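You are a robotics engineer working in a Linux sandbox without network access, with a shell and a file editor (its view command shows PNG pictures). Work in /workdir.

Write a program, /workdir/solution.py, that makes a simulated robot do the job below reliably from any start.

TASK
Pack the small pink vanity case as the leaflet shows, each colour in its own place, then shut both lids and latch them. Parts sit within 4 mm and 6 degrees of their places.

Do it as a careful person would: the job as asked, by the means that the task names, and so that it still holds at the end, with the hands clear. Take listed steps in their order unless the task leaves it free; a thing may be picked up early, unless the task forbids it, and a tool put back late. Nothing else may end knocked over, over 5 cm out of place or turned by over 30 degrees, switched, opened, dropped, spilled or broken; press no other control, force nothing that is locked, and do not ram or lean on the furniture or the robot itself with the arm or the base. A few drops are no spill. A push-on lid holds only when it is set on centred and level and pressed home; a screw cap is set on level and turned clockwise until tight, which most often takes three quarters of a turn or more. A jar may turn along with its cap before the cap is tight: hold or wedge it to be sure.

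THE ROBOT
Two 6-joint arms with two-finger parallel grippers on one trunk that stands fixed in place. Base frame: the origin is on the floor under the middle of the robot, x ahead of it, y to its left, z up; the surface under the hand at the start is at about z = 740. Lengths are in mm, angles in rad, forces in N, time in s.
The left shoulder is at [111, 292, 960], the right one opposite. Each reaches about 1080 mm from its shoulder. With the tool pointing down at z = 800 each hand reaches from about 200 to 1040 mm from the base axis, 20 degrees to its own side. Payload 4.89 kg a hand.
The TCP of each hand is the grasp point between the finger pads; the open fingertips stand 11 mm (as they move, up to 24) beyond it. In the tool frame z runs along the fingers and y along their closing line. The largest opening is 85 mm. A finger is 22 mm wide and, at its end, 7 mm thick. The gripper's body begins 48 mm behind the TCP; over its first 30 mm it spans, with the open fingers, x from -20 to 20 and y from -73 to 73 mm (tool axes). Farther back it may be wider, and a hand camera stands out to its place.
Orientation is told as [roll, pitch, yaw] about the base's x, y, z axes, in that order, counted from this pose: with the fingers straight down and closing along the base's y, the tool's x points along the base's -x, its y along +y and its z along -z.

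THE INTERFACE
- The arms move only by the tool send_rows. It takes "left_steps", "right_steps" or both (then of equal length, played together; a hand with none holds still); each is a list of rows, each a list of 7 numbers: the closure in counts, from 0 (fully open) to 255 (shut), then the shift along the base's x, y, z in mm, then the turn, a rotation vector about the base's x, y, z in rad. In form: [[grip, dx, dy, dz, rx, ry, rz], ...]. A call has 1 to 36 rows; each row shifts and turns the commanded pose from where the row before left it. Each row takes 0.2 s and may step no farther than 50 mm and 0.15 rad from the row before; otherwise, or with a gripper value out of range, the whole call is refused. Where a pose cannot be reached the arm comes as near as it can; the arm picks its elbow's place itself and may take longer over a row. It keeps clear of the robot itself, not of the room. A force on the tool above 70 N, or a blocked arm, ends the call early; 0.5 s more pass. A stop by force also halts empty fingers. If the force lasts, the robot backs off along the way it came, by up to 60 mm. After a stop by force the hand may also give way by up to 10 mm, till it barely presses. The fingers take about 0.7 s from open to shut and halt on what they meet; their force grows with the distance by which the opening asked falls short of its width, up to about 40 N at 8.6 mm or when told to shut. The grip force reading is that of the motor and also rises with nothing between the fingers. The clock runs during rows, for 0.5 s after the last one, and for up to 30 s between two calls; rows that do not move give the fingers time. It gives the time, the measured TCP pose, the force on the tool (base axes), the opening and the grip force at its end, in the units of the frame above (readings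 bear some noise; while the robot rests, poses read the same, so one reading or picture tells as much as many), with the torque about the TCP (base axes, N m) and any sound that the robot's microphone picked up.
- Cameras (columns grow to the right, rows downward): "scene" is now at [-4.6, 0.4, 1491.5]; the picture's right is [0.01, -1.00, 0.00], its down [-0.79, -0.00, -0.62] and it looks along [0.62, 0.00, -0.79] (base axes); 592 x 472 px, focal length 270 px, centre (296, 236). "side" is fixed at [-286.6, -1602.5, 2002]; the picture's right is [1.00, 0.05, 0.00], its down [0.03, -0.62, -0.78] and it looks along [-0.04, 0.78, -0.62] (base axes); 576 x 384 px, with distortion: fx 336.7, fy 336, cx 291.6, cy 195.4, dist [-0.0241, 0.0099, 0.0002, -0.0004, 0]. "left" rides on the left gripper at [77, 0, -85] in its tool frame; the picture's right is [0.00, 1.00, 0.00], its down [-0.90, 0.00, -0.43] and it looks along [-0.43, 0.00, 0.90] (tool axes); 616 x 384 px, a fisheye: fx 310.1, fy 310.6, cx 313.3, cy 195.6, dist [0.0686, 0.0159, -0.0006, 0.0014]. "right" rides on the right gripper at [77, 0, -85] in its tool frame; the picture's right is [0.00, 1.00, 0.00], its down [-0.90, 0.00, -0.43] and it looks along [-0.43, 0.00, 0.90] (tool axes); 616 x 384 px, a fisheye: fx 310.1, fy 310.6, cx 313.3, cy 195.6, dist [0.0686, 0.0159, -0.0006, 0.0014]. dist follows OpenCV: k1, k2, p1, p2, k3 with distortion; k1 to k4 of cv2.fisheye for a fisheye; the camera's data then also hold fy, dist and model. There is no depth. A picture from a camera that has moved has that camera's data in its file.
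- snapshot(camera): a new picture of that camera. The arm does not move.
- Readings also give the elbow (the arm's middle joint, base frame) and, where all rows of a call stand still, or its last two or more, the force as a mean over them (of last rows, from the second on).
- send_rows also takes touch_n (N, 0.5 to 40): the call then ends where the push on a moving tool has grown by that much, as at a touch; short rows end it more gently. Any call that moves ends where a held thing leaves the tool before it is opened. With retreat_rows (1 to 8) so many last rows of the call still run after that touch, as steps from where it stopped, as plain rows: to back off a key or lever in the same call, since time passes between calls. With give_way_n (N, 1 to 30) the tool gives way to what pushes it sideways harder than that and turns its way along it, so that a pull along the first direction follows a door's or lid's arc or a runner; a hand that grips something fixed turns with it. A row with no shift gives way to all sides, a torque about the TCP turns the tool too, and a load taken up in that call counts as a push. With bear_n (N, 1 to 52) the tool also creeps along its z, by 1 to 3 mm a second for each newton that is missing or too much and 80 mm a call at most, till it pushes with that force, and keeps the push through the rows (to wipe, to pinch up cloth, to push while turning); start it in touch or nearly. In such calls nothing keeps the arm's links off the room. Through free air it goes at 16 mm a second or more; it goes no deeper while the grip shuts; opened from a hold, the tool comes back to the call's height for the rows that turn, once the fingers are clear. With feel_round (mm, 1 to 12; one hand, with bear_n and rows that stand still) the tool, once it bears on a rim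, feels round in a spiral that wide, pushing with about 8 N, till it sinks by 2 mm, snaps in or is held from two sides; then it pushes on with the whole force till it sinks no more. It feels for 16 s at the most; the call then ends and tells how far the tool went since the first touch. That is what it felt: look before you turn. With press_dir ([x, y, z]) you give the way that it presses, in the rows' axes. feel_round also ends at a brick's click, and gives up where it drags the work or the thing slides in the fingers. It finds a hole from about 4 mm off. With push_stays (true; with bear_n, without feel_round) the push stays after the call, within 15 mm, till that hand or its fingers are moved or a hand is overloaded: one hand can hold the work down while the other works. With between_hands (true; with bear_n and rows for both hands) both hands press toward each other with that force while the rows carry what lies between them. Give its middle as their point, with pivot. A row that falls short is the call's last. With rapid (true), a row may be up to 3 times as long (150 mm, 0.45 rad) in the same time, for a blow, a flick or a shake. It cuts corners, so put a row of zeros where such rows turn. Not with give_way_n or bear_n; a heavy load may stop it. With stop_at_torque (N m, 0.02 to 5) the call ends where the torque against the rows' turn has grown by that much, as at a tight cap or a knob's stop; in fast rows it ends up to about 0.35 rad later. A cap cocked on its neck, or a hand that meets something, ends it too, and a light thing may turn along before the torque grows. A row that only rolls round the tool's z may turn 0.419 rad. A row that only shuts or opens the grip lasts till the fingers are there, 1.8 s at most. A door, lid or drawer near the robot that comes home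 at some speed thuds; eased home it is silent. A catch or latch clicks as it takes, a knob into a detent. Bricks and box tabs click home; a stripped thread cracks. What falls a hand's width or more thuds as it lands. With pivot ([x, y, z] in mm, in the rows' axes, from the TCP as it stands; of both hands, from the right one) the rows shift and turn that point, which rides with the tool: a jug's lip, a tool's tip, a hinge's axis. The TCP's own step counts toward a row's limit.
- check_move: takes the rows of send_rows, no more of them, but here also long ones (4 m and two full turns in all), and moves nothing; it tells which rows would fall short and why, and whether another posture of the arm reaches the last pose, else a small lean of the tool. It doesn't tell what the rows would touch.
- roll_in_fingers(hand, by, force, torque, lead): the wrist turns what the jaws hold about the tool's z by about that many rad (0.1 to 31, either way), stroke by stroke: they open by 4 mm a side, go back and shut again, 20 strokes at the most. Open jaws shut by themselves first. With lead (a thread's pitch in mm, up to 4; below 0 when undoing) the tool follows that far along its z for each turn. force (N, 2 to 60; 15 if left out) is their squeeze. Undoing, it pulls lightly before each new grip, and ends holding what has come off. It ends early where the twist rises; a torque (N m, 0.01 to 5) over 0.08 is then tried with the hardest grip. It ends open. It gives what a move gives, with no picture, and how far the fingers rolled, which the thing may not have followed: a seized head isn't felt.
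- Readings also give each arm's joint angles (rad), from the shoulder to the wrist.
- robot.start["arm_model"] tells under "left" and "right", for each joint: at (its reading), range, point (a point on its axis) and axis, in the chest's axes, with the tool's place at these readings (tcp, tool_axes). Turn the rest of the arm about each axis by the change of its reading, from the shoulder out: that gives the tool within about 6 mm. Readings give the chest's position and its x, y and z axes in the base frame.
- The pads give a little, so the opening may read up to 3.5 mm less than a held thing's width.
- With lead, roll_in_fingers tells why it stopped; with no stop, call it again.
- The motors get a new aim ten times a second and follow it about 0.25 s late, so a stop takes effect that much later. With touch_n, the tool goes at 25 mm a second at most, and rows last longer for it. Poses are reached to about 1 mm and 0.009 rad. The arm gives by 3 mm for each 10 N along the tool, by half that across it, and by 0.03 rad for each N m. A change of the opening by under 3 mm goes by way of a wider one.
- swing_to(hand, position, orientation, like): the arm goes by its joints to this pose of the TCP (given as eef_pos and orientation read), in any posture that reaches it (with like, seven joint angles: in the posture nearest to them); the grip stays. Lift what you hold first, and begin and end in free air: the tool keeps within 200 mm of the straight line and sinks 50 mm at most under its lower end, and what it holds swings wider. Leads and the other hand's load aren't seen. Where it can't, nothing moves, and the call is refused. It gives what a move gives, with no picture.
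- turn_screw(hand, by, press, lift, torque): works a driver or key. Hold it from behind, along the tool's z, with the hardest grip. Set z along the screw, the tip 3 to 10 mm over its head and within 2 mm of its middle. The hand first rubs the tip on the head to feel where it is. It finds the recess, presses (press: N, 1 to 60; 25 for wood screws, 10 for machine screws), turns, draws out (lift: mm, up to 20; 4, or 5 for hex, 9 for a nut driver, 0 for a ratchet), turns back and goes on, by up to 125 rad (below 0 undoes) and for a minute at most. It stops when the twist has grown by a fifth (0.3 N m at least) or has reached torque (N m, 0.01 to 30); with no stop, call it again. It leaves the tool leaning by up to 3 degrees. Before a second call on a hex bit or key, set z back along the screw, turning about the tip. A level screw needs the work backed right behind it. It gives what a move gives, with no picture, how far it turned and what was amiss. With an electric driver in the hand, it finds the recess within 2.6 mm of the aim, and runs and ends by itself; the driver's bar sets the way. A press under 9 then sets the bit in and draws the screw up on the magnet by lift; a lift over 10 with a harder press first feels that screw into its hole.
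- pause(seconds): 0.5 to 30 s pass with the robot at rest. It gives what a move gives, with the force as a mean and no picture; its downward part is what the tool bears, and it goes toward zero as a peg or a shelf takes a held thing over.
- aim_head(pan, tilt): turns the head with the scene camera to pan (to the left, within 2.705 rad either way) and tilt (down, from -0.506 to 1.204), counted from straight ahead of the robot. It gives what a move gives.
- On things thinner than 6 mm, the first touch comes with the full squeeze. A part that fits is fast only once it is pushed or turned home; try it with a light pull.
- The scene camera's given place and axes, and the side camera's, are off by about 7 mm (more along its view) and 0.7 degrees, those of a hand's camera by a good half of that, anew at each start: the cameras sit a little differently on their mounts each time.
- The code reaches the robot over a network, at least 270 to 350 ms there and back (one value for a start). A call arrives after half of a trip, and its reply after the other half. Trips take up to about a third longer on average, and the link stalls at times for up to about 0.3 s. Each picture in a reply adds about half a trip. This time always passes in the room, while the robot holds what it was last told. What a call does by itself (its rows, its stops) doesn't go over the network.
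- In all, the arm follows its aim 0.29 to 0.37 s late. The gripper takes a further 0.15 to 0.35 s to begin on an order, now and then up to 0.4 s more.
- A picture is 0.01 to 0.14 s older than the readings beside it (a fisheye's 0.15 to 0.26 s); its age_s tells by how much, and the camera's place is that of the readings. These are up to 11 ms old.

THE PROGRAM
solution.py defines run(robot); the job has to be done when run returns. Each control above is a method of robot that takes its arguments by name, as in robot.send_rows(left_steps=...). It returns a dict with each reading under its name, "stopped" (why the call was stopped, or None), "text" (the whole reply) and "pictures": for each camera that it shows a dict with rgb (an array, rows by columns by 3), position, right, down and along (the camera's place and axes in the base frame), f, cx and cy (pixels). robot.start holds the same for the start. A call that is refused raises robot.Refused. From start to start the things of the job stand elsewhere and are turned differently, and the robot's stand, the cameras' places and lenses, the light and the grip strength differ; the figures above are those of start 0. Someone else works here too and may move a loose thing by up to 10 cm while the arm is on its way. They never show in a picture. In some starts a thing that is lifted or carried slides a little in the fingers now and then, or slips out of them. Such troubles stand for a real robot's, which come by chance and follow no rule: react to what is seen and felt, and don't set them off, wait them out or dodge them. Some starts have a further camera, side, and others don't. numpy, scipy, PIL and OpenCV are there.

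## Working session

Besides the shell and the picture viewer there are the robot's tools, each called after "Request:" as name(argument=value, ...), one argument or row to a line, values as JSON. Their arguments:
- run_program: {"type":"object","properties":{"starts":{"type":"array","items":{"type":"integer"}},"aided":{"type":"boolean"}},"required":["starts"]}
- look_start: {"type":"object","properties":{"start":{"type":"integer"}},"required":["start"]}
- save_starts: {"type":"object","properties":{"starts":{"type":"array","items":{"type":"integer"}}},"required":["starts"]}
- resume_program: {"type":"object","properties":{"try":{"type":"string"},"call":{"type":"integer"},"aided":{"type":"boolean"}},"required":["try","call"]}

Start 0 reads:
t: 0.0
left_eef_pos: [622.2, 499.0, 1035.1]
left_orientation: [0.0, 0.0, 0.0]
left_ft_force: [0.0, -1.0, 0.5]
left_moment: [0.03, 0.0, 0.03]
left_opening: 84.9
left_finger_force: 0.0
left_joint angles: [-0.377, 0.173, 0.0, 1.66, 1.833, 1.571, -0.377]
left_elbow: [129.5, 436.5, 1378.8]
right_eef_pos: [554.6, -82.7, 1079.0]
right_orientation: [0.0, 0.0, 0.0]
right_ft_force: [0.2, 0.3, -0.4]
right_moment: [0.02, 0.05, -0.02]
right_opening: 85.2
right_finger_force: 0.1
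right_joint angles: [0.374, 0.225, 0.0, 1.482, 1.707, 1.571, 0.374]
right_elbow: [144.4, -377.4, 1374.4]
chest position: [0.1, -0.0, 960.0]
chest axes: [[1.0, 0.0, 0.0], [0.0, 1.0, 0.0], [0.0, 0.0, 1.0]]
head pan, tilt: [0.005, 0.906]
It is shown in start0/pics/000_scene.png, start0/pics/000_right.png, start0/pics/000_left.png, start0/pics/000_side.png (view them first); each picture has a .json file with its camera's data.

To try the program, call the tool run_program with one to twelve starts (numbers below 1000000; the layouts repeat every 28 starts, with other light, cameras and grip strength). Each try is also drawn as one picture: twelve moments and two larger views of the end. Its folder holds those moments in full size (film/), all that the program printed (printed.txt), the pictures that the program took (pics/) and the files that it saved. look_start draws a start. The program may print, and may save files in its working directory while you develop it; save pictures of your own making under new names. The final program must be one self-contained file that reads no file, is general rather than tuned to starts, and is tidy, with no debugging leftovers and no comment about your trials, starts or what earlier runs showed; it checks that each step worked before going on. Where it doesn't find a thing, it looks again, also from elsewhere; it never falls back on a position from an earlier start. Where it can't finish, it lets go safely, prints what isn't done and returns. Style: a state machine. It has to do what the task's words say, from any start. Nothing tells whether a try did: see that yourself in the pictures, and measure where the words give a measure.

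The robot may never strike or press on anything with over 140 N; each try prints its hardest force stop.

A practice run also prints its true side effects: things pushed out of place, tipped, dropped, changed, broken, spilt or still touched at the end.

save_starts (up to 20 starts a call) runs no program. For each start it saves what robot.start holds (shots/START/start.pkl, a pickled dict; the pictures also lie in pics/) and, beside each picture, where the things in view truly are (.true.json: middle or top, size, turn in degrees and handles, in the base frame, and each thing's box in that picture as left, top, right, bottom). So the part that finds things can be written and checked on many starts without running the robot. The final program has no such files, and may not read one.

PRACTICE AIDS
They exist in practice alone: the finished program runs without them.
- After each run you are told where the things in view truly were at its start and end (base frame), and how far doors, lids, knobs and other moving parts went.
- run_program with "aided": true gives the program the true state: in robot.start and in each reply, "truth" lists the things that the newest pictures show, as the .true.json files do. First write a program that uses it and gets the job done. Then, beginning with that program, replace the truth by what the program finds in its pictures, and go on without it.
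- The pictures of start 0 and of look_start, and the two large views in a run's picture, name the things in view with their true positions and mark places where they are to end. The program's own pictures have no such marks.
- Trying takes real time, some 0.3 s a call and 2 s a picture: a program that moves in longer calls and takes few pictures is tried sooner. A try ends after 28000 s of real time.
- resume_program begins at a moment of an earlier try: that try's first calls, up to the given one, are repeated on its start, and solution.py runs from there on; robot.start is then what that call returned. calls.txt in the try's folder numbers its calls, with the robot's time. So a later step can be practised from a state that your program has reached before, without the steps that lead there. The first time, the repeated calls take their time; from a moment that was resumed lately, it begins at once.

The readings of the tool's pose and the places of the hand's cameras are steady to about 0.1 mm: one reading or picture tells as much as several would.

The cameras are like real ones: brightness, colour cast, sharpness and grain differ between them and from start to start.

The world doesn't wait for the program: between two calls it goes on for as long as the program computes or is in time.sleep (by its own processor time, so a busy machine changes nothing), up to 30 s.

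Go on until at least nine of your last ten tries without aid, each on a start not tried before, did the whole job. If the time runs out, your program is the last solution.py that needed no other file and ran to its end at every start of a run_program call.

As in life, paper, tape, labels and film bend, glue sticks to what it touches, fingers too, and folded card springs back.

```bash
cd /workdir; ls -laR . | head -60; cat start0/pics/*.json; nproc; free -g; python3 -V
```

```text
.:
total 16
drwxr-xr-x  4 agent agent 4096 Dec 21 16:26 .
drwxr-xr-x 22 root  root  4096 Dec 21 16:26 ..
drwxr-xr-x  2 agent agent 4096 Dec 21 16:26 pics
drwxr-xr-x  3 agent agent 4096 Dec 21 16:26 start0

./pics:
total 8
drwxr-xr-x 2 agent agent 4096 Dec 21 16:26 .
drwxr-xr-x 4 agent agent 4096 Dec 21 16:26 ..

./start0:
total 12
drwxr-xr-x 3 agent agent 4096 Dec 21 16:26 .
drwxr-xr-x 4 agent agent 4096 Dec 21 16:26 ..
drwxr-xr-x 2 agent agent 4096 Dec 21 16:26 pics

./start0/pics:
total 1428
drwxr-xr-x 2 agent agent   4096 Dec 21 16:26 .
drwxr-xr-x 3 agent agent   4096 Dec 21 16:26 ..
-rw-r--r-- 1 agent agent    264 Jan  1  1970 000_left.json
-rw-r--r-- 1 agent agent 329607 Jan  1  1970 000_left.png
-rw-r--r-- 1 agent agent    269 Jan  1  1970 000_right.json
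-rw-r--r-- 1 agent agent 334823 Jan  1  1970 000_right.png
-rw-r--r-- 1 agent agent    190 Jan  1  1970 000_scene.json
-rw-r--r-- 1 agent agent 439501 Jan  1  1970 000_scene.png
-rw-r--r-- 1 agent agent    276 Jan  1  1970 000_side.json
-rw-r--r-- 1 agent agent 324264 Jan  1  1970 000_side.png
{"position": [545.6, 498.2, 1120.0], "right": [0.0, 1.0, 0.0003], "down": [0.902, -0.0002, 0.4318], "along": [0.4318, 0.0003, -0.902], "f": 310.1, "cx": 313.3, "cy": 195.6, "fy": 310.6, "dist": [0.0686, 0.0159, -0.0006, 0.0014], "model": "fisheye", "age_s": 0.257}{"position": [477.5, -82.7, 1163.9], "right": [-0.0002, 1.0, 0.0002], "down": [0.9019, 0.0002, 0.4321], "along": [0.4321, 0.0002, -0.9019], "f": 310.1, "cx": 313.3, "cy": 195.6, "fy": 310.6, "dist": [0.0686, 0.0159, -0.0006, 0.0014], "model": "fisheye", "age_s": 0.183}{"position": [-4.6, 0.4, 1491.5], "right": [0.0054, -1.0, 0.0], "down": [-0.7871, -0.0043, -0.6168], "along": [0.6168, 0.0034, -0.7871], "f": 269.9, "cx": 296.0, "cy": 236.0, "age_s": 0.082}{"position": [-286.6, -1602.5, 2002.0], "right": [0.9986, 0.0536, 0.0], "down": [0.0333, -0.6203, -0.7837], "along": [-0.042, 0.7826, -0.6212], "f": 336.7, "cx": 291.6, "cy": 195.4, "fy": 336.0, "dist": [-0.0241, 0.0099, 0.0002, -0.0004, 0], "model": "radial", "age_s": 0.078}2
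               total        used        free      shared  buff/cache   available
Mem:               3           0           3           0           0           3
Swap:              0           0           0
Python 3.13.15
```

View /workdir/start0/pics/000_scene.png

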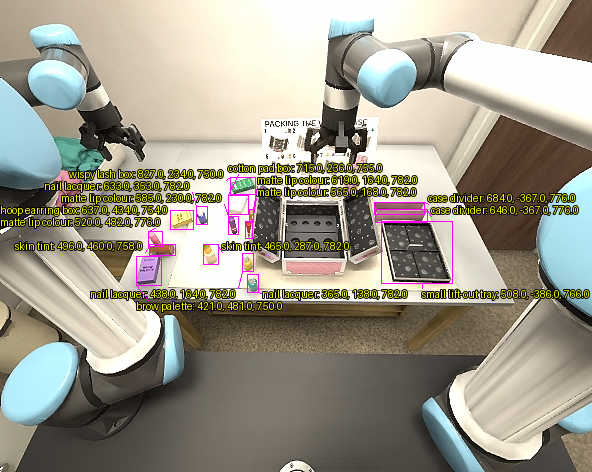

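View /workdir/start0/pics/000_right.png

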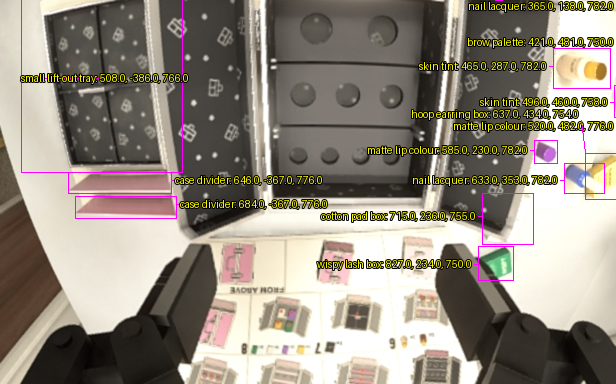

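View /workdir/start0/pics/000_left.png

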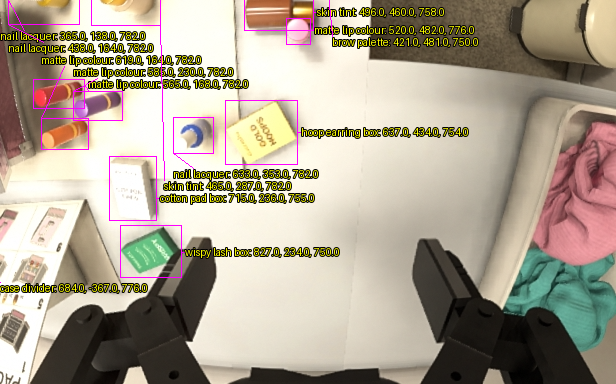

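View /workdir/start0/pics/000_side.png

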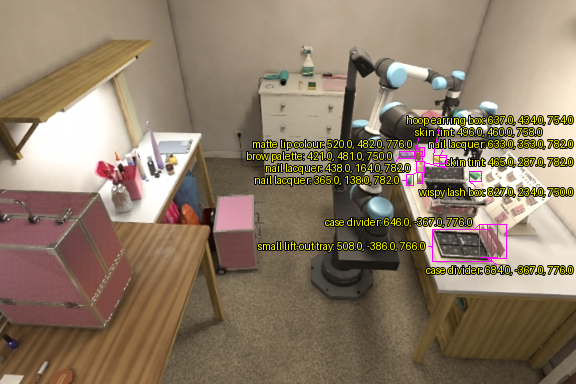

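Request:
save_starts(
  starts=[0,1,2,3,4,5,6,7,8,9,10,11,12,13],
)

```text
shots/0: start.pkl, pics/000_scene.true.json, pics/000_right.true.json, pics/000_left.true.json, pics/000_side.true.json
shots/1: start.pkl, pics/000_scene.true.json, pics/000_right.true.json, pics/000_left.true.json, pics/000_side.true.json
shots/2: start.pkl, pics/000_scene.true.json, pics/000_right.true.json, pics/000_left.true.json, pics/000_side.true.json
shots/3: start.pkl, pics/000_scene.true.json, pics/000_right.true.json, pics/000_left.true.json, pics/000_side.true.json
shots/4: start.pkl, pics/000_scene.true.json, pics/000_right.true.json, pics/000_left.true.json, pics/000_side.true.json
shots/5: start.pkl, pics/000_scene.true.json, pics/000_right.true.json, pics/000_left.true.json, pics/000_side.true.json
shots/6: start.pkl, pics/000_scene.true.json, pics/000_right.true.json, pics/000_left.true.json, pics/000_side.true.json
shots/7: start.pkl, pics/000_scene.true.json, pics/000_right.true.json, pics/000_left.true.json, pics/000_side.true.json
shots/8: start.pkl, pics/000_scene.true.json, pics/000_right.true.json, pics/000_left.true.json, pics/000_side.true.json
shots/9: start.pkl, pics/000_scene.true.json, pics/000_right.true.json, pics/000_left.true.json, pics/000_side.true.json
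shots/10: start.pkl, pics/000_scene.true.json, pics/000_right.true.json, pics/000_left.true.json, pics/000_side.true.json
shots/11: start.pkl, pics/000_scene.true.json, pics/000_right.true.json, pics/000_left.true.json, pics/000_side.true.json
shots/12: start.pkl, pics/000_scene.true.json, pics/000_right.true.json, pics/000_left.true.json, pics/000_side.true.json
shots/13: start.pkl, pics/000_scene.true.json, pics/000_right.true.json, pics/000_left.true.json, pics/000_side.true.json
```

Request:
look_start(
  start=1,
)

```text
t: 0.0
left_eef_pos: [470.6, 472.3, 1027.7]
left_orientation: [0.0, 0.0, 0.0]
left_ft_force: [0.7, -0.5, -0.3]
left_moment: [-0.02, 0.0, 0.02]
left_opening: 85.2
left_finger_force: 0.1
left_joint angles: [-0.457, -0.202, 0.0, 2.049, 1.847, 1.571, -0.457]
left_elbow: [-14.5, 372.4, 1377.2]
right_eef_pos: [560.4, -12.5, 1010.6]
right_orientation: [0.0, 0.0, 0.0]
right_ft_force: [-0.3, 0.5, -0.6]
right_moment: [-0.02, 0.01, -0.01]
right_opening: 85.3
right_finger_force: 0.0
right_joint angles: [0.475, 0.368, 0.0, 1.471, 1.84, 1.571, 0.475]
right_elbow: [193.1, -343.7, 1354.7]
chest position: [0.1, 0.0, 960.1]
chest axes: [[1.0, 0.0, 0.0], [0.0, 1.0, 0.0], [0.0, 0.0, 1.0]]
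head pan, tilt: [-0.066, 0.969]
pictures: runs/002_start1/pics/000_scene.png, runs/002_start1/pics/000_right.png, runs/002_start1/pics/000_left.png, runs/002_start1/pics/000_side.png
```

```bash
cd /workdir; ls shots/0 shots/0/pics; cat shots/0/pics/000_scene.true.json; python3 -c "
import pickle
d=pickle.load(open('shots/0/start.pkl','rb'))
for k,v in d.items():
    if k=='pictures':
        for c,p in v.items(): print(c,{a:(b if a!='rgb' else b.shape) for a,b in p.items()})
    else: print(k,':',v)
"; pip list 2>/dev/null
```

```text
shots/0:
pics
start.pkl

shots/0/pics:
000_left.json
000_left.png
000_left.true.json
000_right.json
000_right.png
000_right.true.json
000_scene.json
000_scene.png
000_scene.true.json
000_side.json
000_side.png
000_side.true.json
{"time_s": 0.0, "things": [{"name": "case divider", "centre": [646.0, -367.0, 776.0], "size": [178.0, 3.0, 60.0], "yaw": -90.0, "tilt": 2, "foot_top_z": [746.0, 806.0], "box": [375, 209, 427, 222]}, {"name": "case divider", "centre": [684.0, -367.0, 776.0], "size": [178.0, 3.0, 60.0], "yaw": -90.0, "tilt": 2, "foot_top_z": [746.0, 806.0], "box": [374, 202, 424, 214]}, {"name": "matte lip colour", "centre": [565.0, 168.0, 782.0], "size": [22.0, 22.0, 72.0], "yaw": -179.0, "tilt": 0, "foot_top_z": [746.0, 818.0], "box": [245, 221, 252, 238]}, {"name": "matte lip colour", "centre": [520.0, 482.0, 776.0], "size": [22.0, 22.0, 72.0], "yaw": 51.0, "tilt": 0, "foot_top_z": [740.0, 812.0], "box": [148, 231, 162, 246]}, {"name": "matte lip colour", "centre": [585.0, 230.0, 782.0], "size": [22.0, 22.0, 72.0], "yaw": -17.0, "tilt": 0, "foot_top_z": [746.0, 818.0], "box": [228, 216, 238, 234]}, {"name": "matte lip colour", "centre": [619.0, 164.0, 782.0], "size": [22.0, 22.0, 72.0], "yaw": 158.0, "tilt": 0, "foot_top_z": [746.0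, 818.0], "box": [249, 209, 253, 222]}, {"name": "nail lacquer", "centre": [365.0, 138.0, 782.0], "size": [29.0, 29.0, 72.0], "yaw": 94.0, "tilt": 0, "foot_top_z": [746.0, 818.0], "box": [247, 274, 258, 292]}, {"name": "nail lacquer", "centre": [438.0, 164.0, 782.0], "size": [29.0, 29.0, 72.0], "yaw": -16.0, "tilt": 0, "foot_top_z": [746.0, 818.0], "box": [242, 253, 253, 271]}, {"name": "nail lacquer", "centre": [633.0, 353.0, 782.0], "size": [29.0, 29.0, 72.0], "yaw": -172.0, "tilt": 0, "foot_top_z": [746.0, 818.0], "box": [196, 206, 207, 224]}, {"name": "skin tint", "centre": [465.0, 287.0, 782.0], "size": [36.0, 36.0, 73.0], "yaw": -5.0, "tilt": 0, "foot_top_z": [746.0, 819.0], "box": [203, 244, 218, 264]}, {"name": "skin tint", "centre": [496.0, 460.0, 758.0], "size": [36.0, 36.0, 73.0], "yaw": 179.0, "tilt": 90, "foot_top_z": [735.0, 782.0], "box": [149, 244, 175, 255]}, {"name": "small lift-out tray", "centre": [508.0, -386.0, 766.0], "size": [175.0, 234.0, 40.0], "yaw": 89.0, "tilt": 0, "foot_top_z": [746.0, 786.0], "box": [381, 221, 452, 283]}, {"name": "wispy lash box", "centre": [827.0, 234.0, 750.0], "size": [52.0, 90.0, 20.0], "yaw": -156.0, "tilt": 0, "foot_top_z": [740.0, 760.0], "box": [230, 177, 255, 194]}, {"name": "cotton pad box", "centre": [715.0, 236.0, 755.0], "size": [52.0, 90.0, 20.0], "yaw": 83.0, "tilt": 6, "foot_top_z": [740.0, 770.0], "box": [228, 195, 248, 214]}, {"name": "brow palette", "centre": [421.0, 481.0, 750.0], "size": [52.0, 90.0, 20.0], "yaw": -82.0, "tilt": 0, "foot_top_z": [740.0, 760.0], "box": [136, 256, 161, 285]}, {"name": "hoop earring box", "centre": [637.0, 434.0, 754.0], "size": [52.0, 70.0, 20.0], "yaw": -153.0, "tilt": 5, "foot_top_z": [740.0, 767.0], "box": [170, 210, 193, 229]}]}stopped : None
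text : t: 0.0
left_eef_pos: [622.2, 499.0, 1035.1]
left_orientation: [0.0, 0.0, 0.0]
left_ft_force: [0.0, -1.0, 0.5]
left_moment: [0.03, 0.0, 0.03]
left_opening: 84.9
left_finger_force: 0.0
left_joint angles: [-0.377, 0.173, 0.0, 1.66, 1.833, 1.571, -0.377]
left_elbow: [129.5, 436.5, 1378.8]
right_eef_pos: [554.6, -82.7, 1079.0]
right_orientation: [0.0, 0.0, 0.0]
right_ft_force: [0.2, 0.3, -0.4]
right_moment: [0.02, 0.05, -0.02]
right_opening: 85.2
right_finger_force: 0.1
right_joint angles: [0.374, 0.225, 0.0, 1.482, 1.707, 1.571, 0.374]
right_elbow: [144.4, -377.4, 1374.4]
chest position: [0.1, -0.0, 960.0]
chest axes: [[1.0, 0.0, 0.0], [0.0, 1.0, 0.0], [0.0, 0.0, 1.0]]
head pan, tilt: [0.005, 0.906]
t : 0.0
left_eef_pos : [622.2, 499.0, 1035.1]
left_orientation : [0.0, 0.0, 0.0]
left_ft_force : [0.0, -1.0, 0.5]
left_moment : [0.03, 0.0, 0.03]
left_opening : 84.9
left_finger_force : 0.0
left_joint angles : [-0.377, 0.173, 0.0, 1.66, 1.833, 1.571, -0.377]
left_elbow : [129.5, 436.5, 1378.8]
right_eef_pos : [554.6, -82.7, 1079.0]
right_orientation : [0.0, 0.0, 0.0]
right_ft_force : [0.2, 0.3, -0.4]
right_moment : [0.02, 0.05, -0.02]
right_opening : 85.2
right_finger_force : 0.1
right_joint angles : [0.374, 0.225, 0.0, 1.482, 1.707, 1.571, 0.374]
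right_elbow : [144.4, -377.4, 1374.4]
chest position : [0.1, -0.0, 960.0]
chest axes : [[1.0, 0.0, 0.0], [0.0, 1.0, 0.0], [0.0, 0.0, 1.0]]
head pan, tilt : [0.005, 0.906]
scene {'position': array([-4.6000e+00,  4.0000e-01,  1.4915e+03]), 'right': array([ 0.0054, -1.    ,  0.    ]), 'down': array([-0.7871, -0.0043, -0.6168]), 'along': array([ 0.6168,  0.0034, -0.7871]), 'f': 269.9, 'cx': 296.0, 'cy': 236.0, 'age_s': 0.082, 'rgb': (472, 592, 3)}
right {'position': array([ 477.5,  -82.7, 1163.9]), 'right': array([-2.e-04,  1.e+00,  2.e-04]), 'down': array([9.019e-01, 2.000e-04, 4.321e-01]), 'along': array([ 4.321e-01,  2.000e-04, -9.019e-01]), 'f': 310.1, 'cx': 313.3, 'cy': 195.6, 'fy': 310.6, 'dist': array([ 0.0686,  0.0159, -0.0006,  0.0014]), 'model': 'fisheye', 'age_s': 0.183, 'rgb': (384, 616, 3)}
left {'position': array([ 545.6,  498.2, 1120. ]), 'right': array([0.e+00, 1.e+00, 3.e-04]), 'down': array([ 9.020e-01, -2.000e-04,  4.318e-01]), 'along': array([ 4.318e-01,  3.000e-04, -9.020e-01]), 'f': 310.1, 'cx': 313.3, 'cy': 195.6, 'fy': 310.6, 'dist': array([ 0.0686,  0.0159, -0.0006,  0.0014]), 'model': 'fisheye', 'age_s': 0.257, 'rgb': (384, 616, 3)}
side {'position': array([ -286.6, -1602.5,  2002. ]), 'right': array([0.9986, 0.0536, 0.    ]), 'down': array([ 0.0333, -0.6203, -0.7837]), 'along': array([-0.042 ,  0.7826, -0.6212]), 'f': 336.7, 'cx': 291.6, 'cy': 195.4, 'fy': 336.0, 'dist': array([-0.0241,  0.0099,  0.0002, -0.0004,  0.    ]), 'model': 'radial', 'age_s': 0.078, 'rgb': (384, 576, 3)}
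arm_model : {'left': {'at': [-0.37769, 0.17261, 0.0, 1.66033, 1.83294, 1.5708, -0.37769], 'range': [[-2.96706, 2.96706], [-1.65806, 1.95477], [0.0, 0.0], [0.03491, 2.86234], [-1.15192, 4.76475], [-2.96706, 2.96706], [-3.05433, 3.05433]], 'point': [[60.0, 420.0, 0.0], [110.9, 291.7, 0.0], [110.9, 291.7, 0.0], [130.5, 440.4, 418.7], [482.4, 580.0, 317.1], [529.2, 462.0, 317.1], [622.2, 498.9, 217.1]], 'axis': [[0.0, 0.0, -1.0], [-0.3688, 0.9295, 0.0], [0.0, 0.0, 0.0], [-0.3688, 0.9295, 0.0], [0.3688, -0.9295, 0.0], [0.9295, 0.3688, 0.0], [0.0, 0.0, 1.0]], 'slides': [False, False, False, False, False, False, False], 'tcp': [622.2, 498.8, 75.0], 'tool_axes': [[-1.0, 0.0, 0.0], [0.0, 1.0, 0.0], [0.0, 0.0, -1.0]]}, 'right': {'at': [0.37298, 0.22515, 0.0, 1.48144, 1.70711, 1.57097, 0.3728], 'range': [[-2.96706, 2.96706], [-1.65806, 1.95477], [0.0, 0.0], [0.03491, 2.86234], [-1.15192, 4.76475], [-2.96706, 2.96706], [-3.05433, 3.05433]], 'point': [[60.0, -420.0, 0.0], [9.7, -291.5, 0.0], [9.7, -291.5, 0.0], [145.8, -378.9, 414.3], [507.5, -237.4, 361.2], [461.2, -119.1, 361.2], [554.4, -82.7, 261.3]], 'axis': [[0.0, 0.0, 1.0], [-0.3643, 0.9313, 0.0], [0.0, 0.0, 0.0], [-0.3643, 0.9313, 0.0], [0.3643, -0.9313, 0.0], [-0.9313, -0.3643, -0.0005], [0.0005, 0.0001, -1.0]], 'slides': [False, False, False, False, False, False, False], 'tcp': [554.5, -82.7, 119.2], 'tool_axes': [[-1.0, -0.0001, -0.0005], [-0.0001, 1.0, 0.0001], [0.0005, 0.0001, -1.0]]}}
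```

View /workdir/runs/002_start1/pics/000_scene.png

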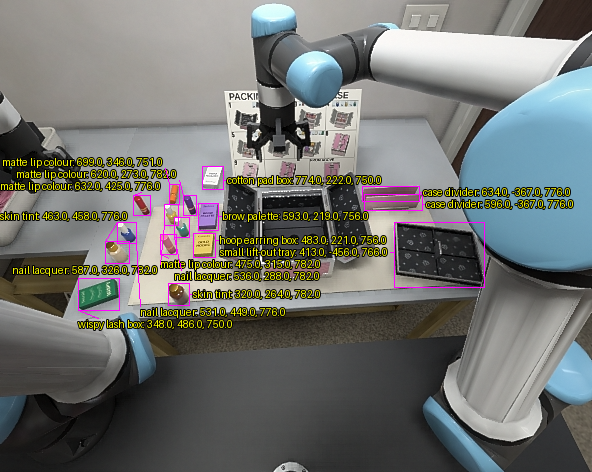

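View /workdir/v/a.png

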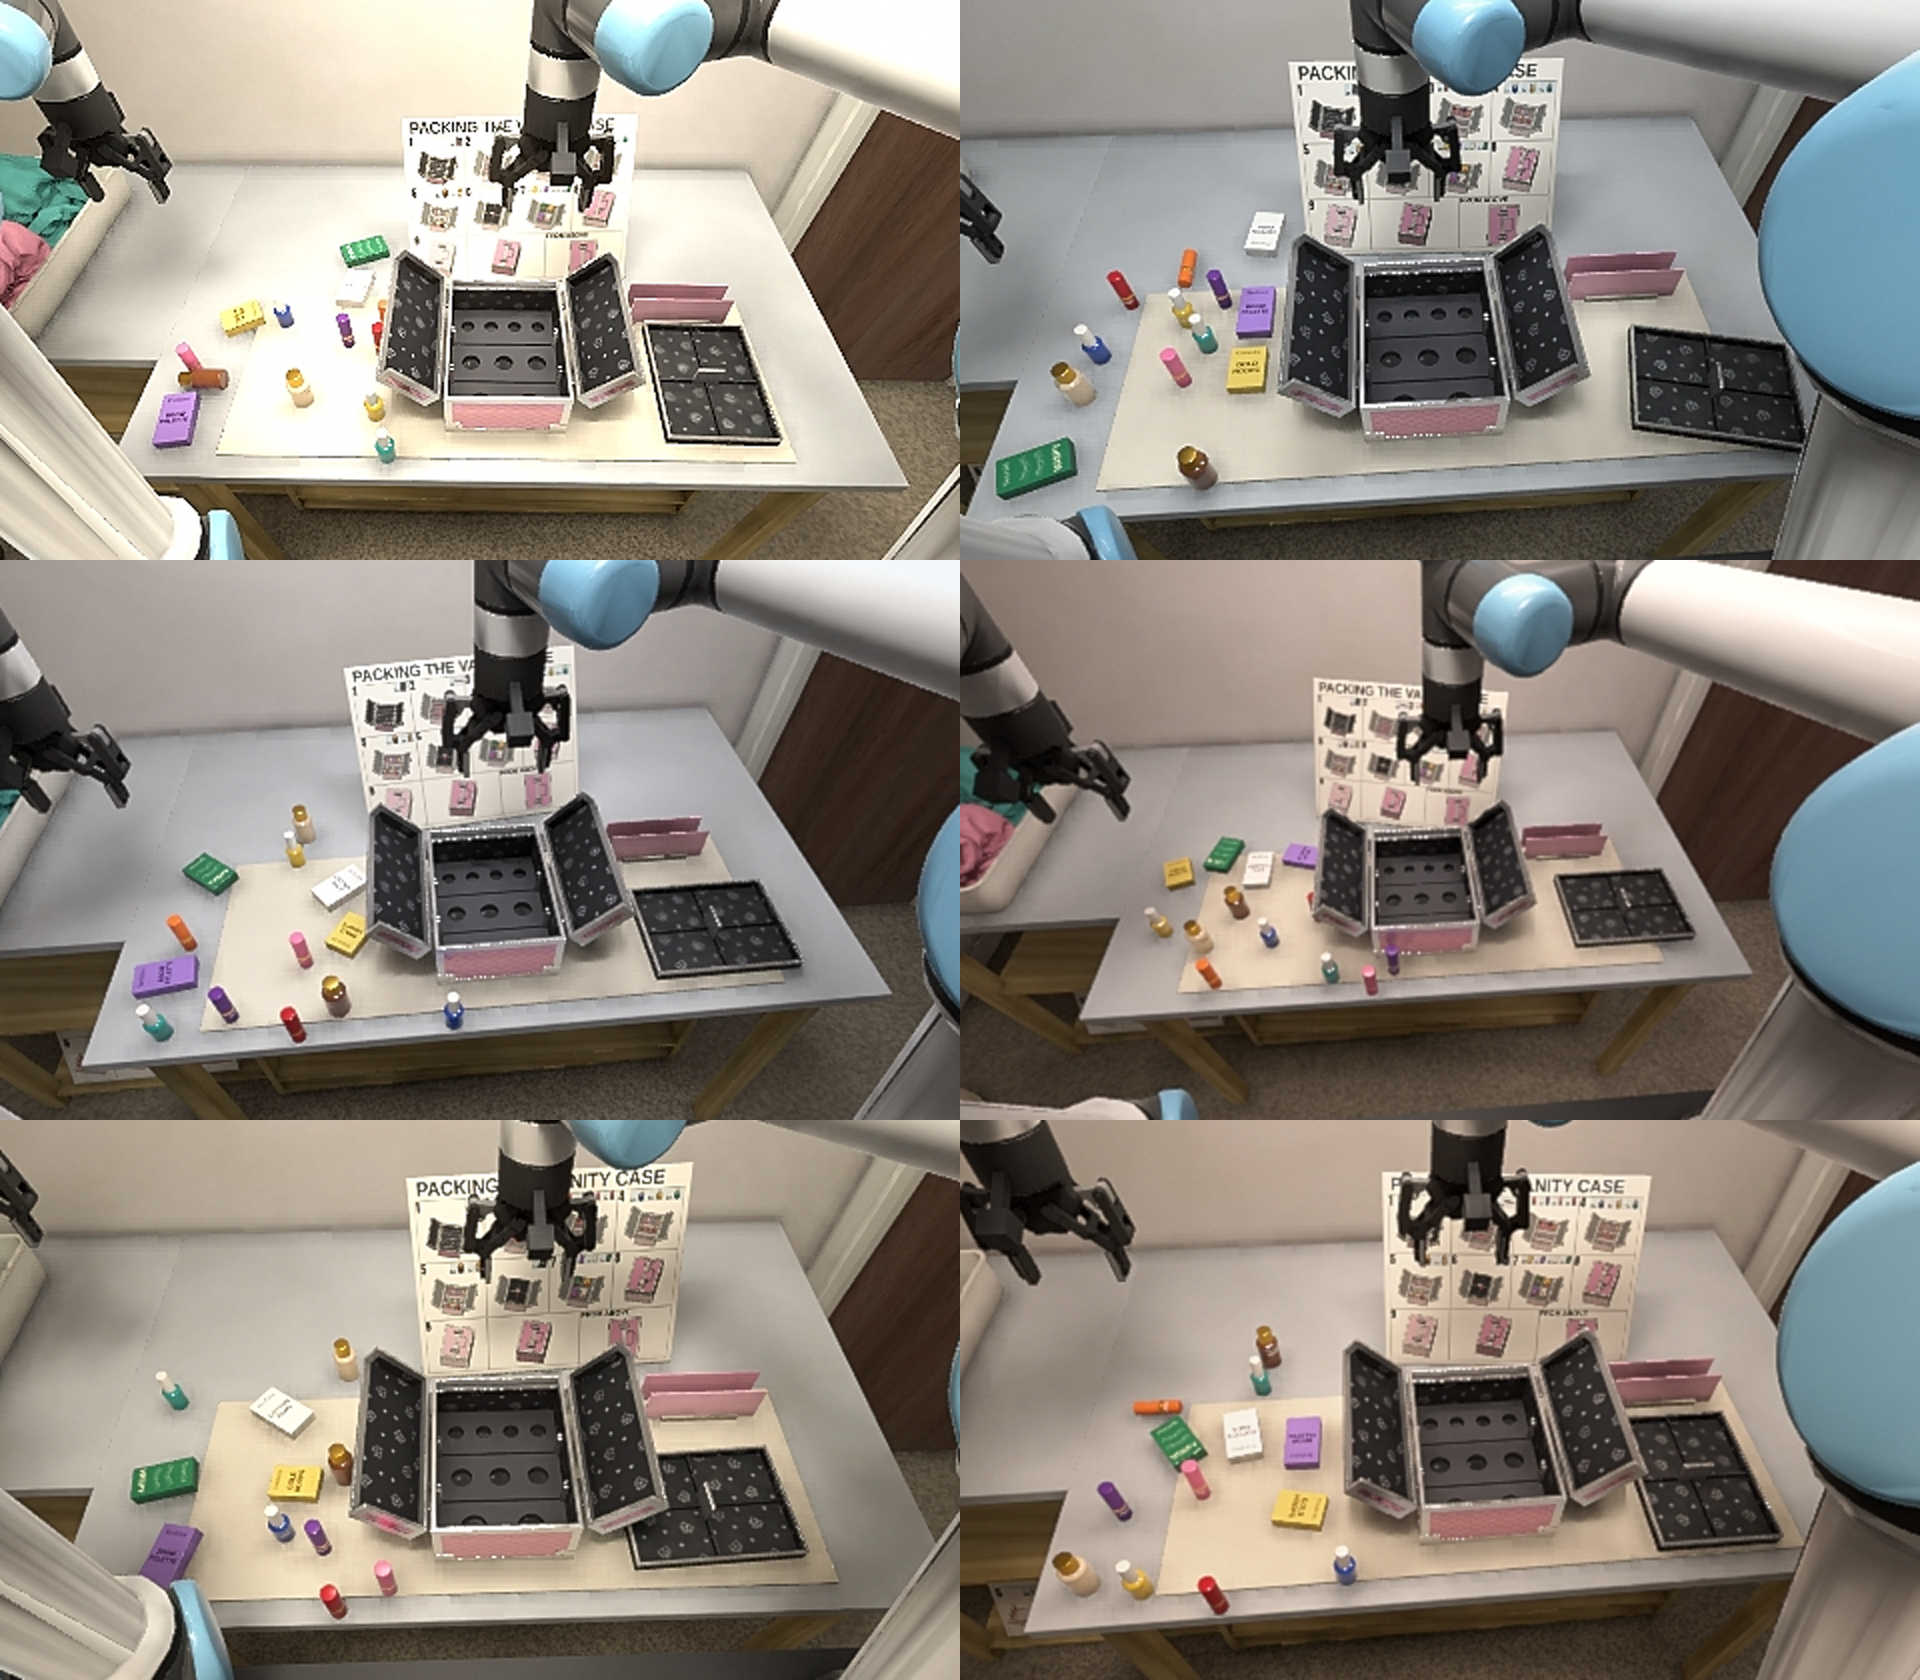

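View /workdir/v/b.png

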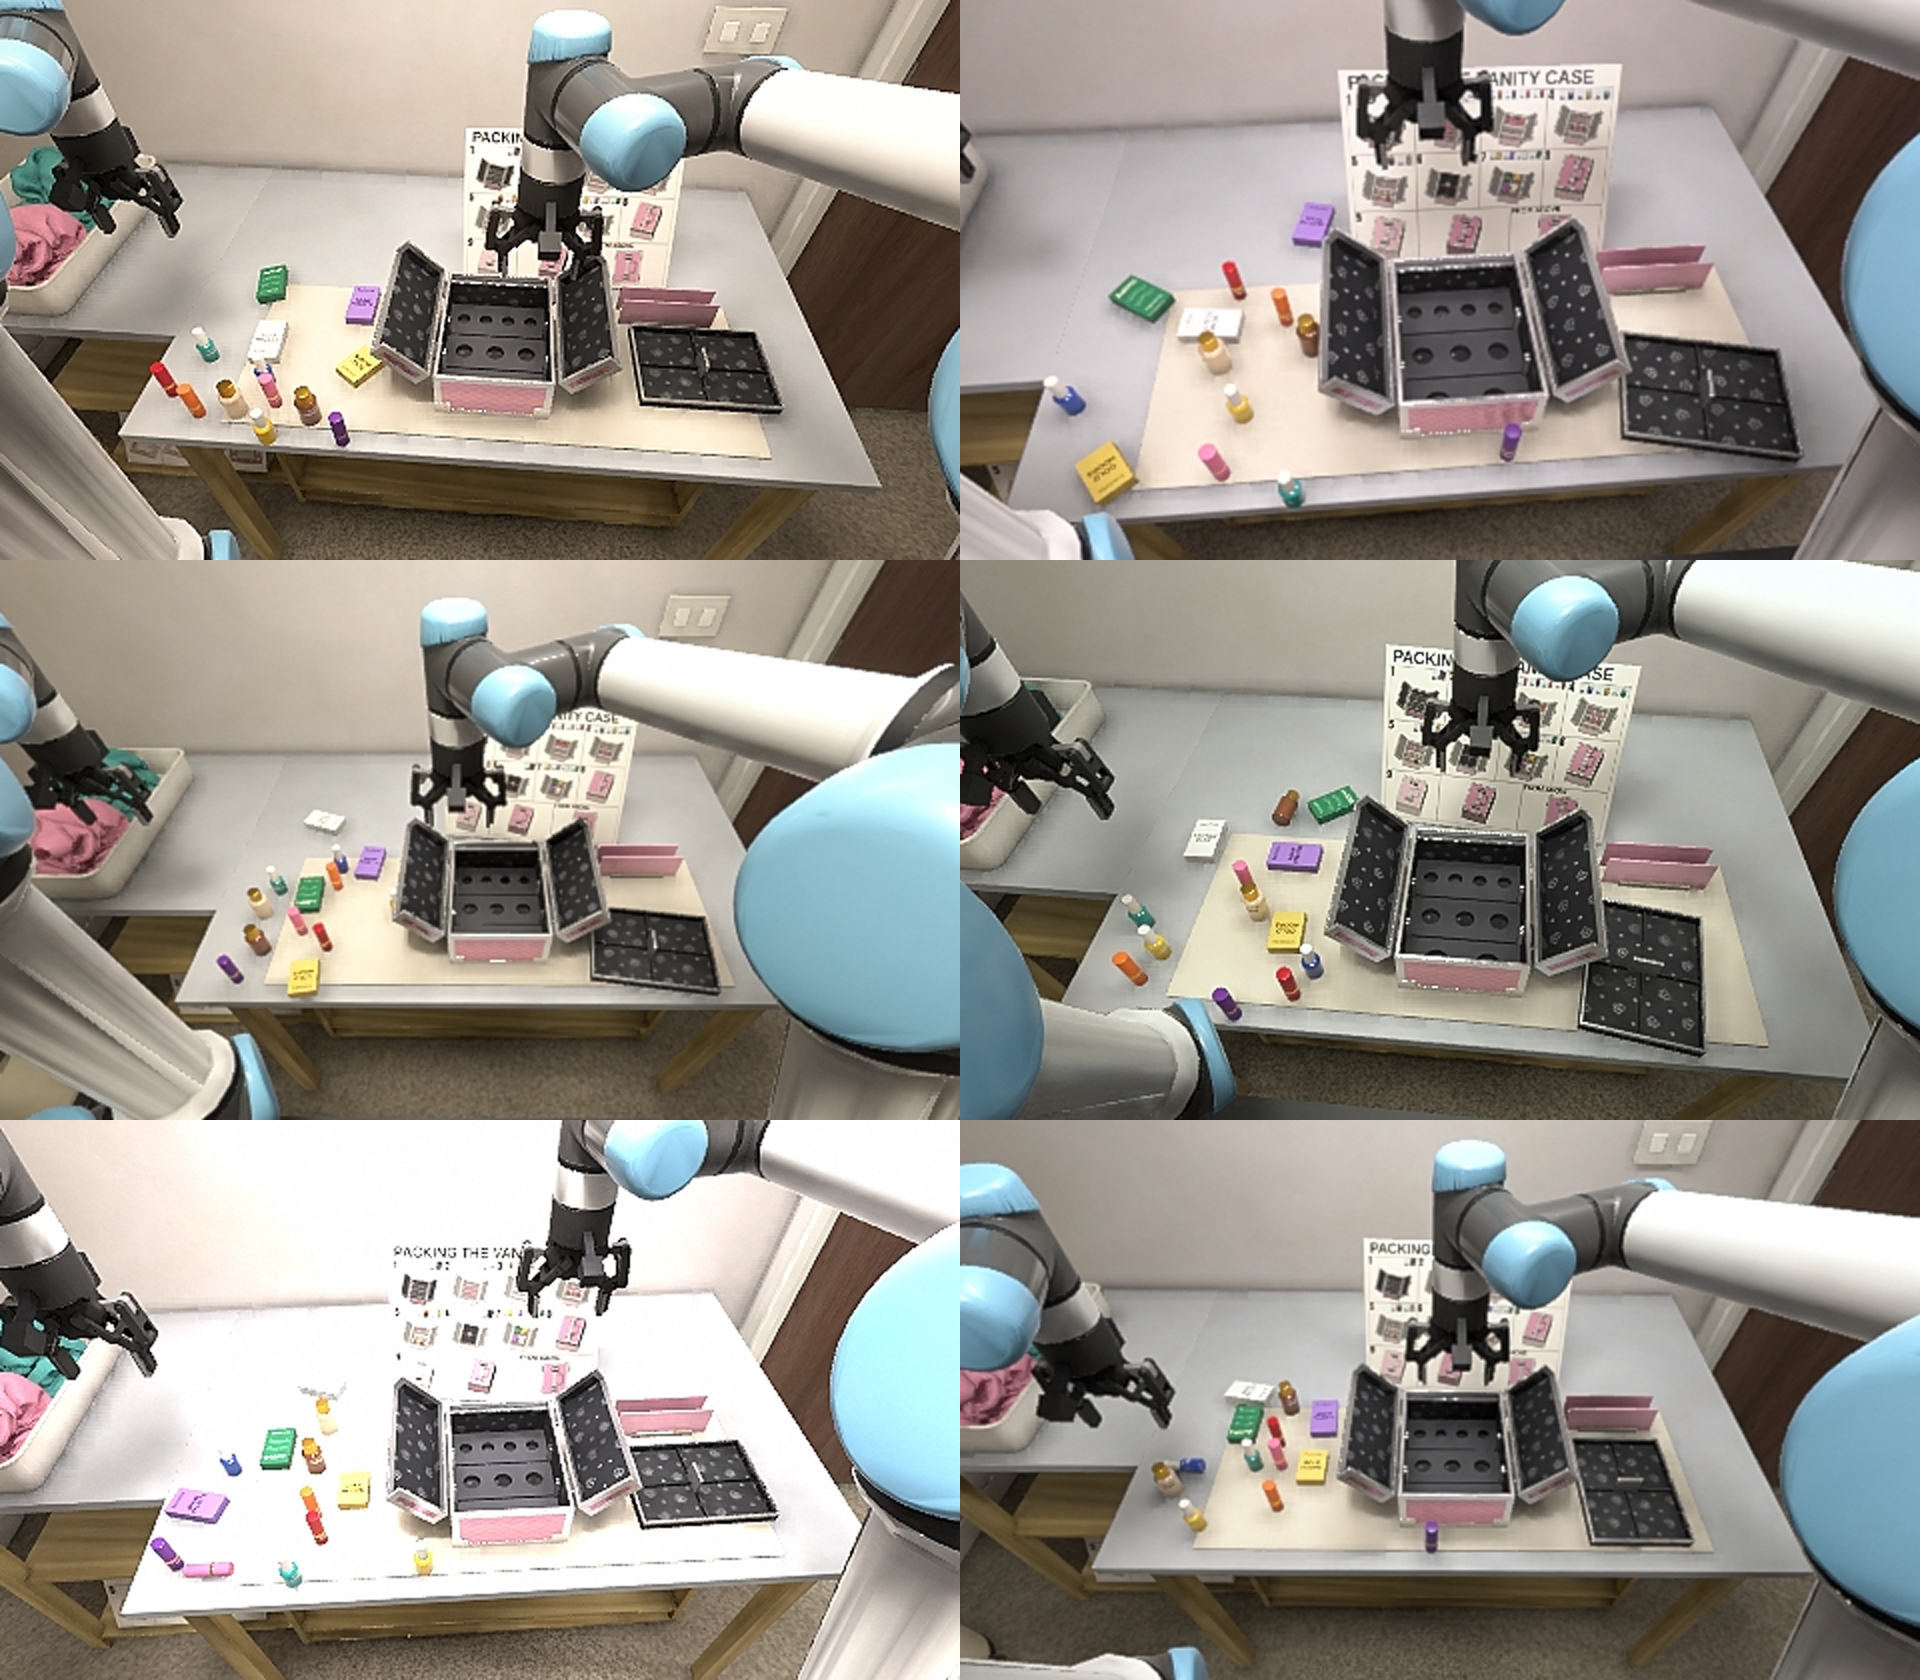

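Request:
save_starts(
  starts=[14,15,16,17,18,19,20,21,22,23,24,25,26,27],
)

```text
shots/14: start.pkl, pics/000_scene.true.json, pics/000_right.true.json, pics/000_left.true.json, pics/000_side.true.json
shots/15: start.pkl, pics/000_scene.true.json, pics/000_right.true.json, pics/000_left.true.json, pics/000_side.true.json
shots/16: start.pkl, pics/000_scene.true.json, pics/000_right.true.json, pics/000_left.true.json, pics/000_side.true.json
shots/17: start.pkl, pics/000_scene.true.json, pics/000_right.true.json, pics/000_left.true.json, pics/000_side.true.json
shots/18: start.pkl, pics/000_scene.true.json, pics/000_right.true.json, pics/000_left.true.json, pics/000_side.true.json
shots/19: start.pkl, pics/000_scene.true.json, pics/000_right.true.json, pics/000_left.true.json, pics/000_side.true.json
shots/20: start.pkl, pics/000_scene.true.json, pics/000_right.true.json, pics/000_left.true.json, pics/000_side.true.json
shots/21: start.pkl, pics/000_scene.true.json, pics/000_right.true.json, pics/000_left.true.json, pics/000_side.true.json
shots/22: start.pkl, pics/000_scene.true.json, pics/000_right.true.json, pics/000_left.true.json, pics/000_side.true.json
shots/23: start.pkl, pics/000_scene.true.json, pics/000_right.true.json, pics/000_left.true.json, pics/000_side.true.json
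shots/24: start.pkl, pics/000_scene.true.json, pics/000_right.true.json, pics/000_left.true.json, pics/000_side.true.json
shots/25: start.pkl, pics/000_scene.true.json, pics/000_right.true.json, pics/000_left.true.json, pics/000_side.true.json
shots/26: start.pkl, pics/000_scene.true.json, pics/000_right.true.json, pics/000_left.true.json, pics/000_side.true.json
shots/27: start.pkl, pics/000_scene.true.json, pics/000_right.true.json, pics/000_left.true.json, pics/000_side.true.json
```

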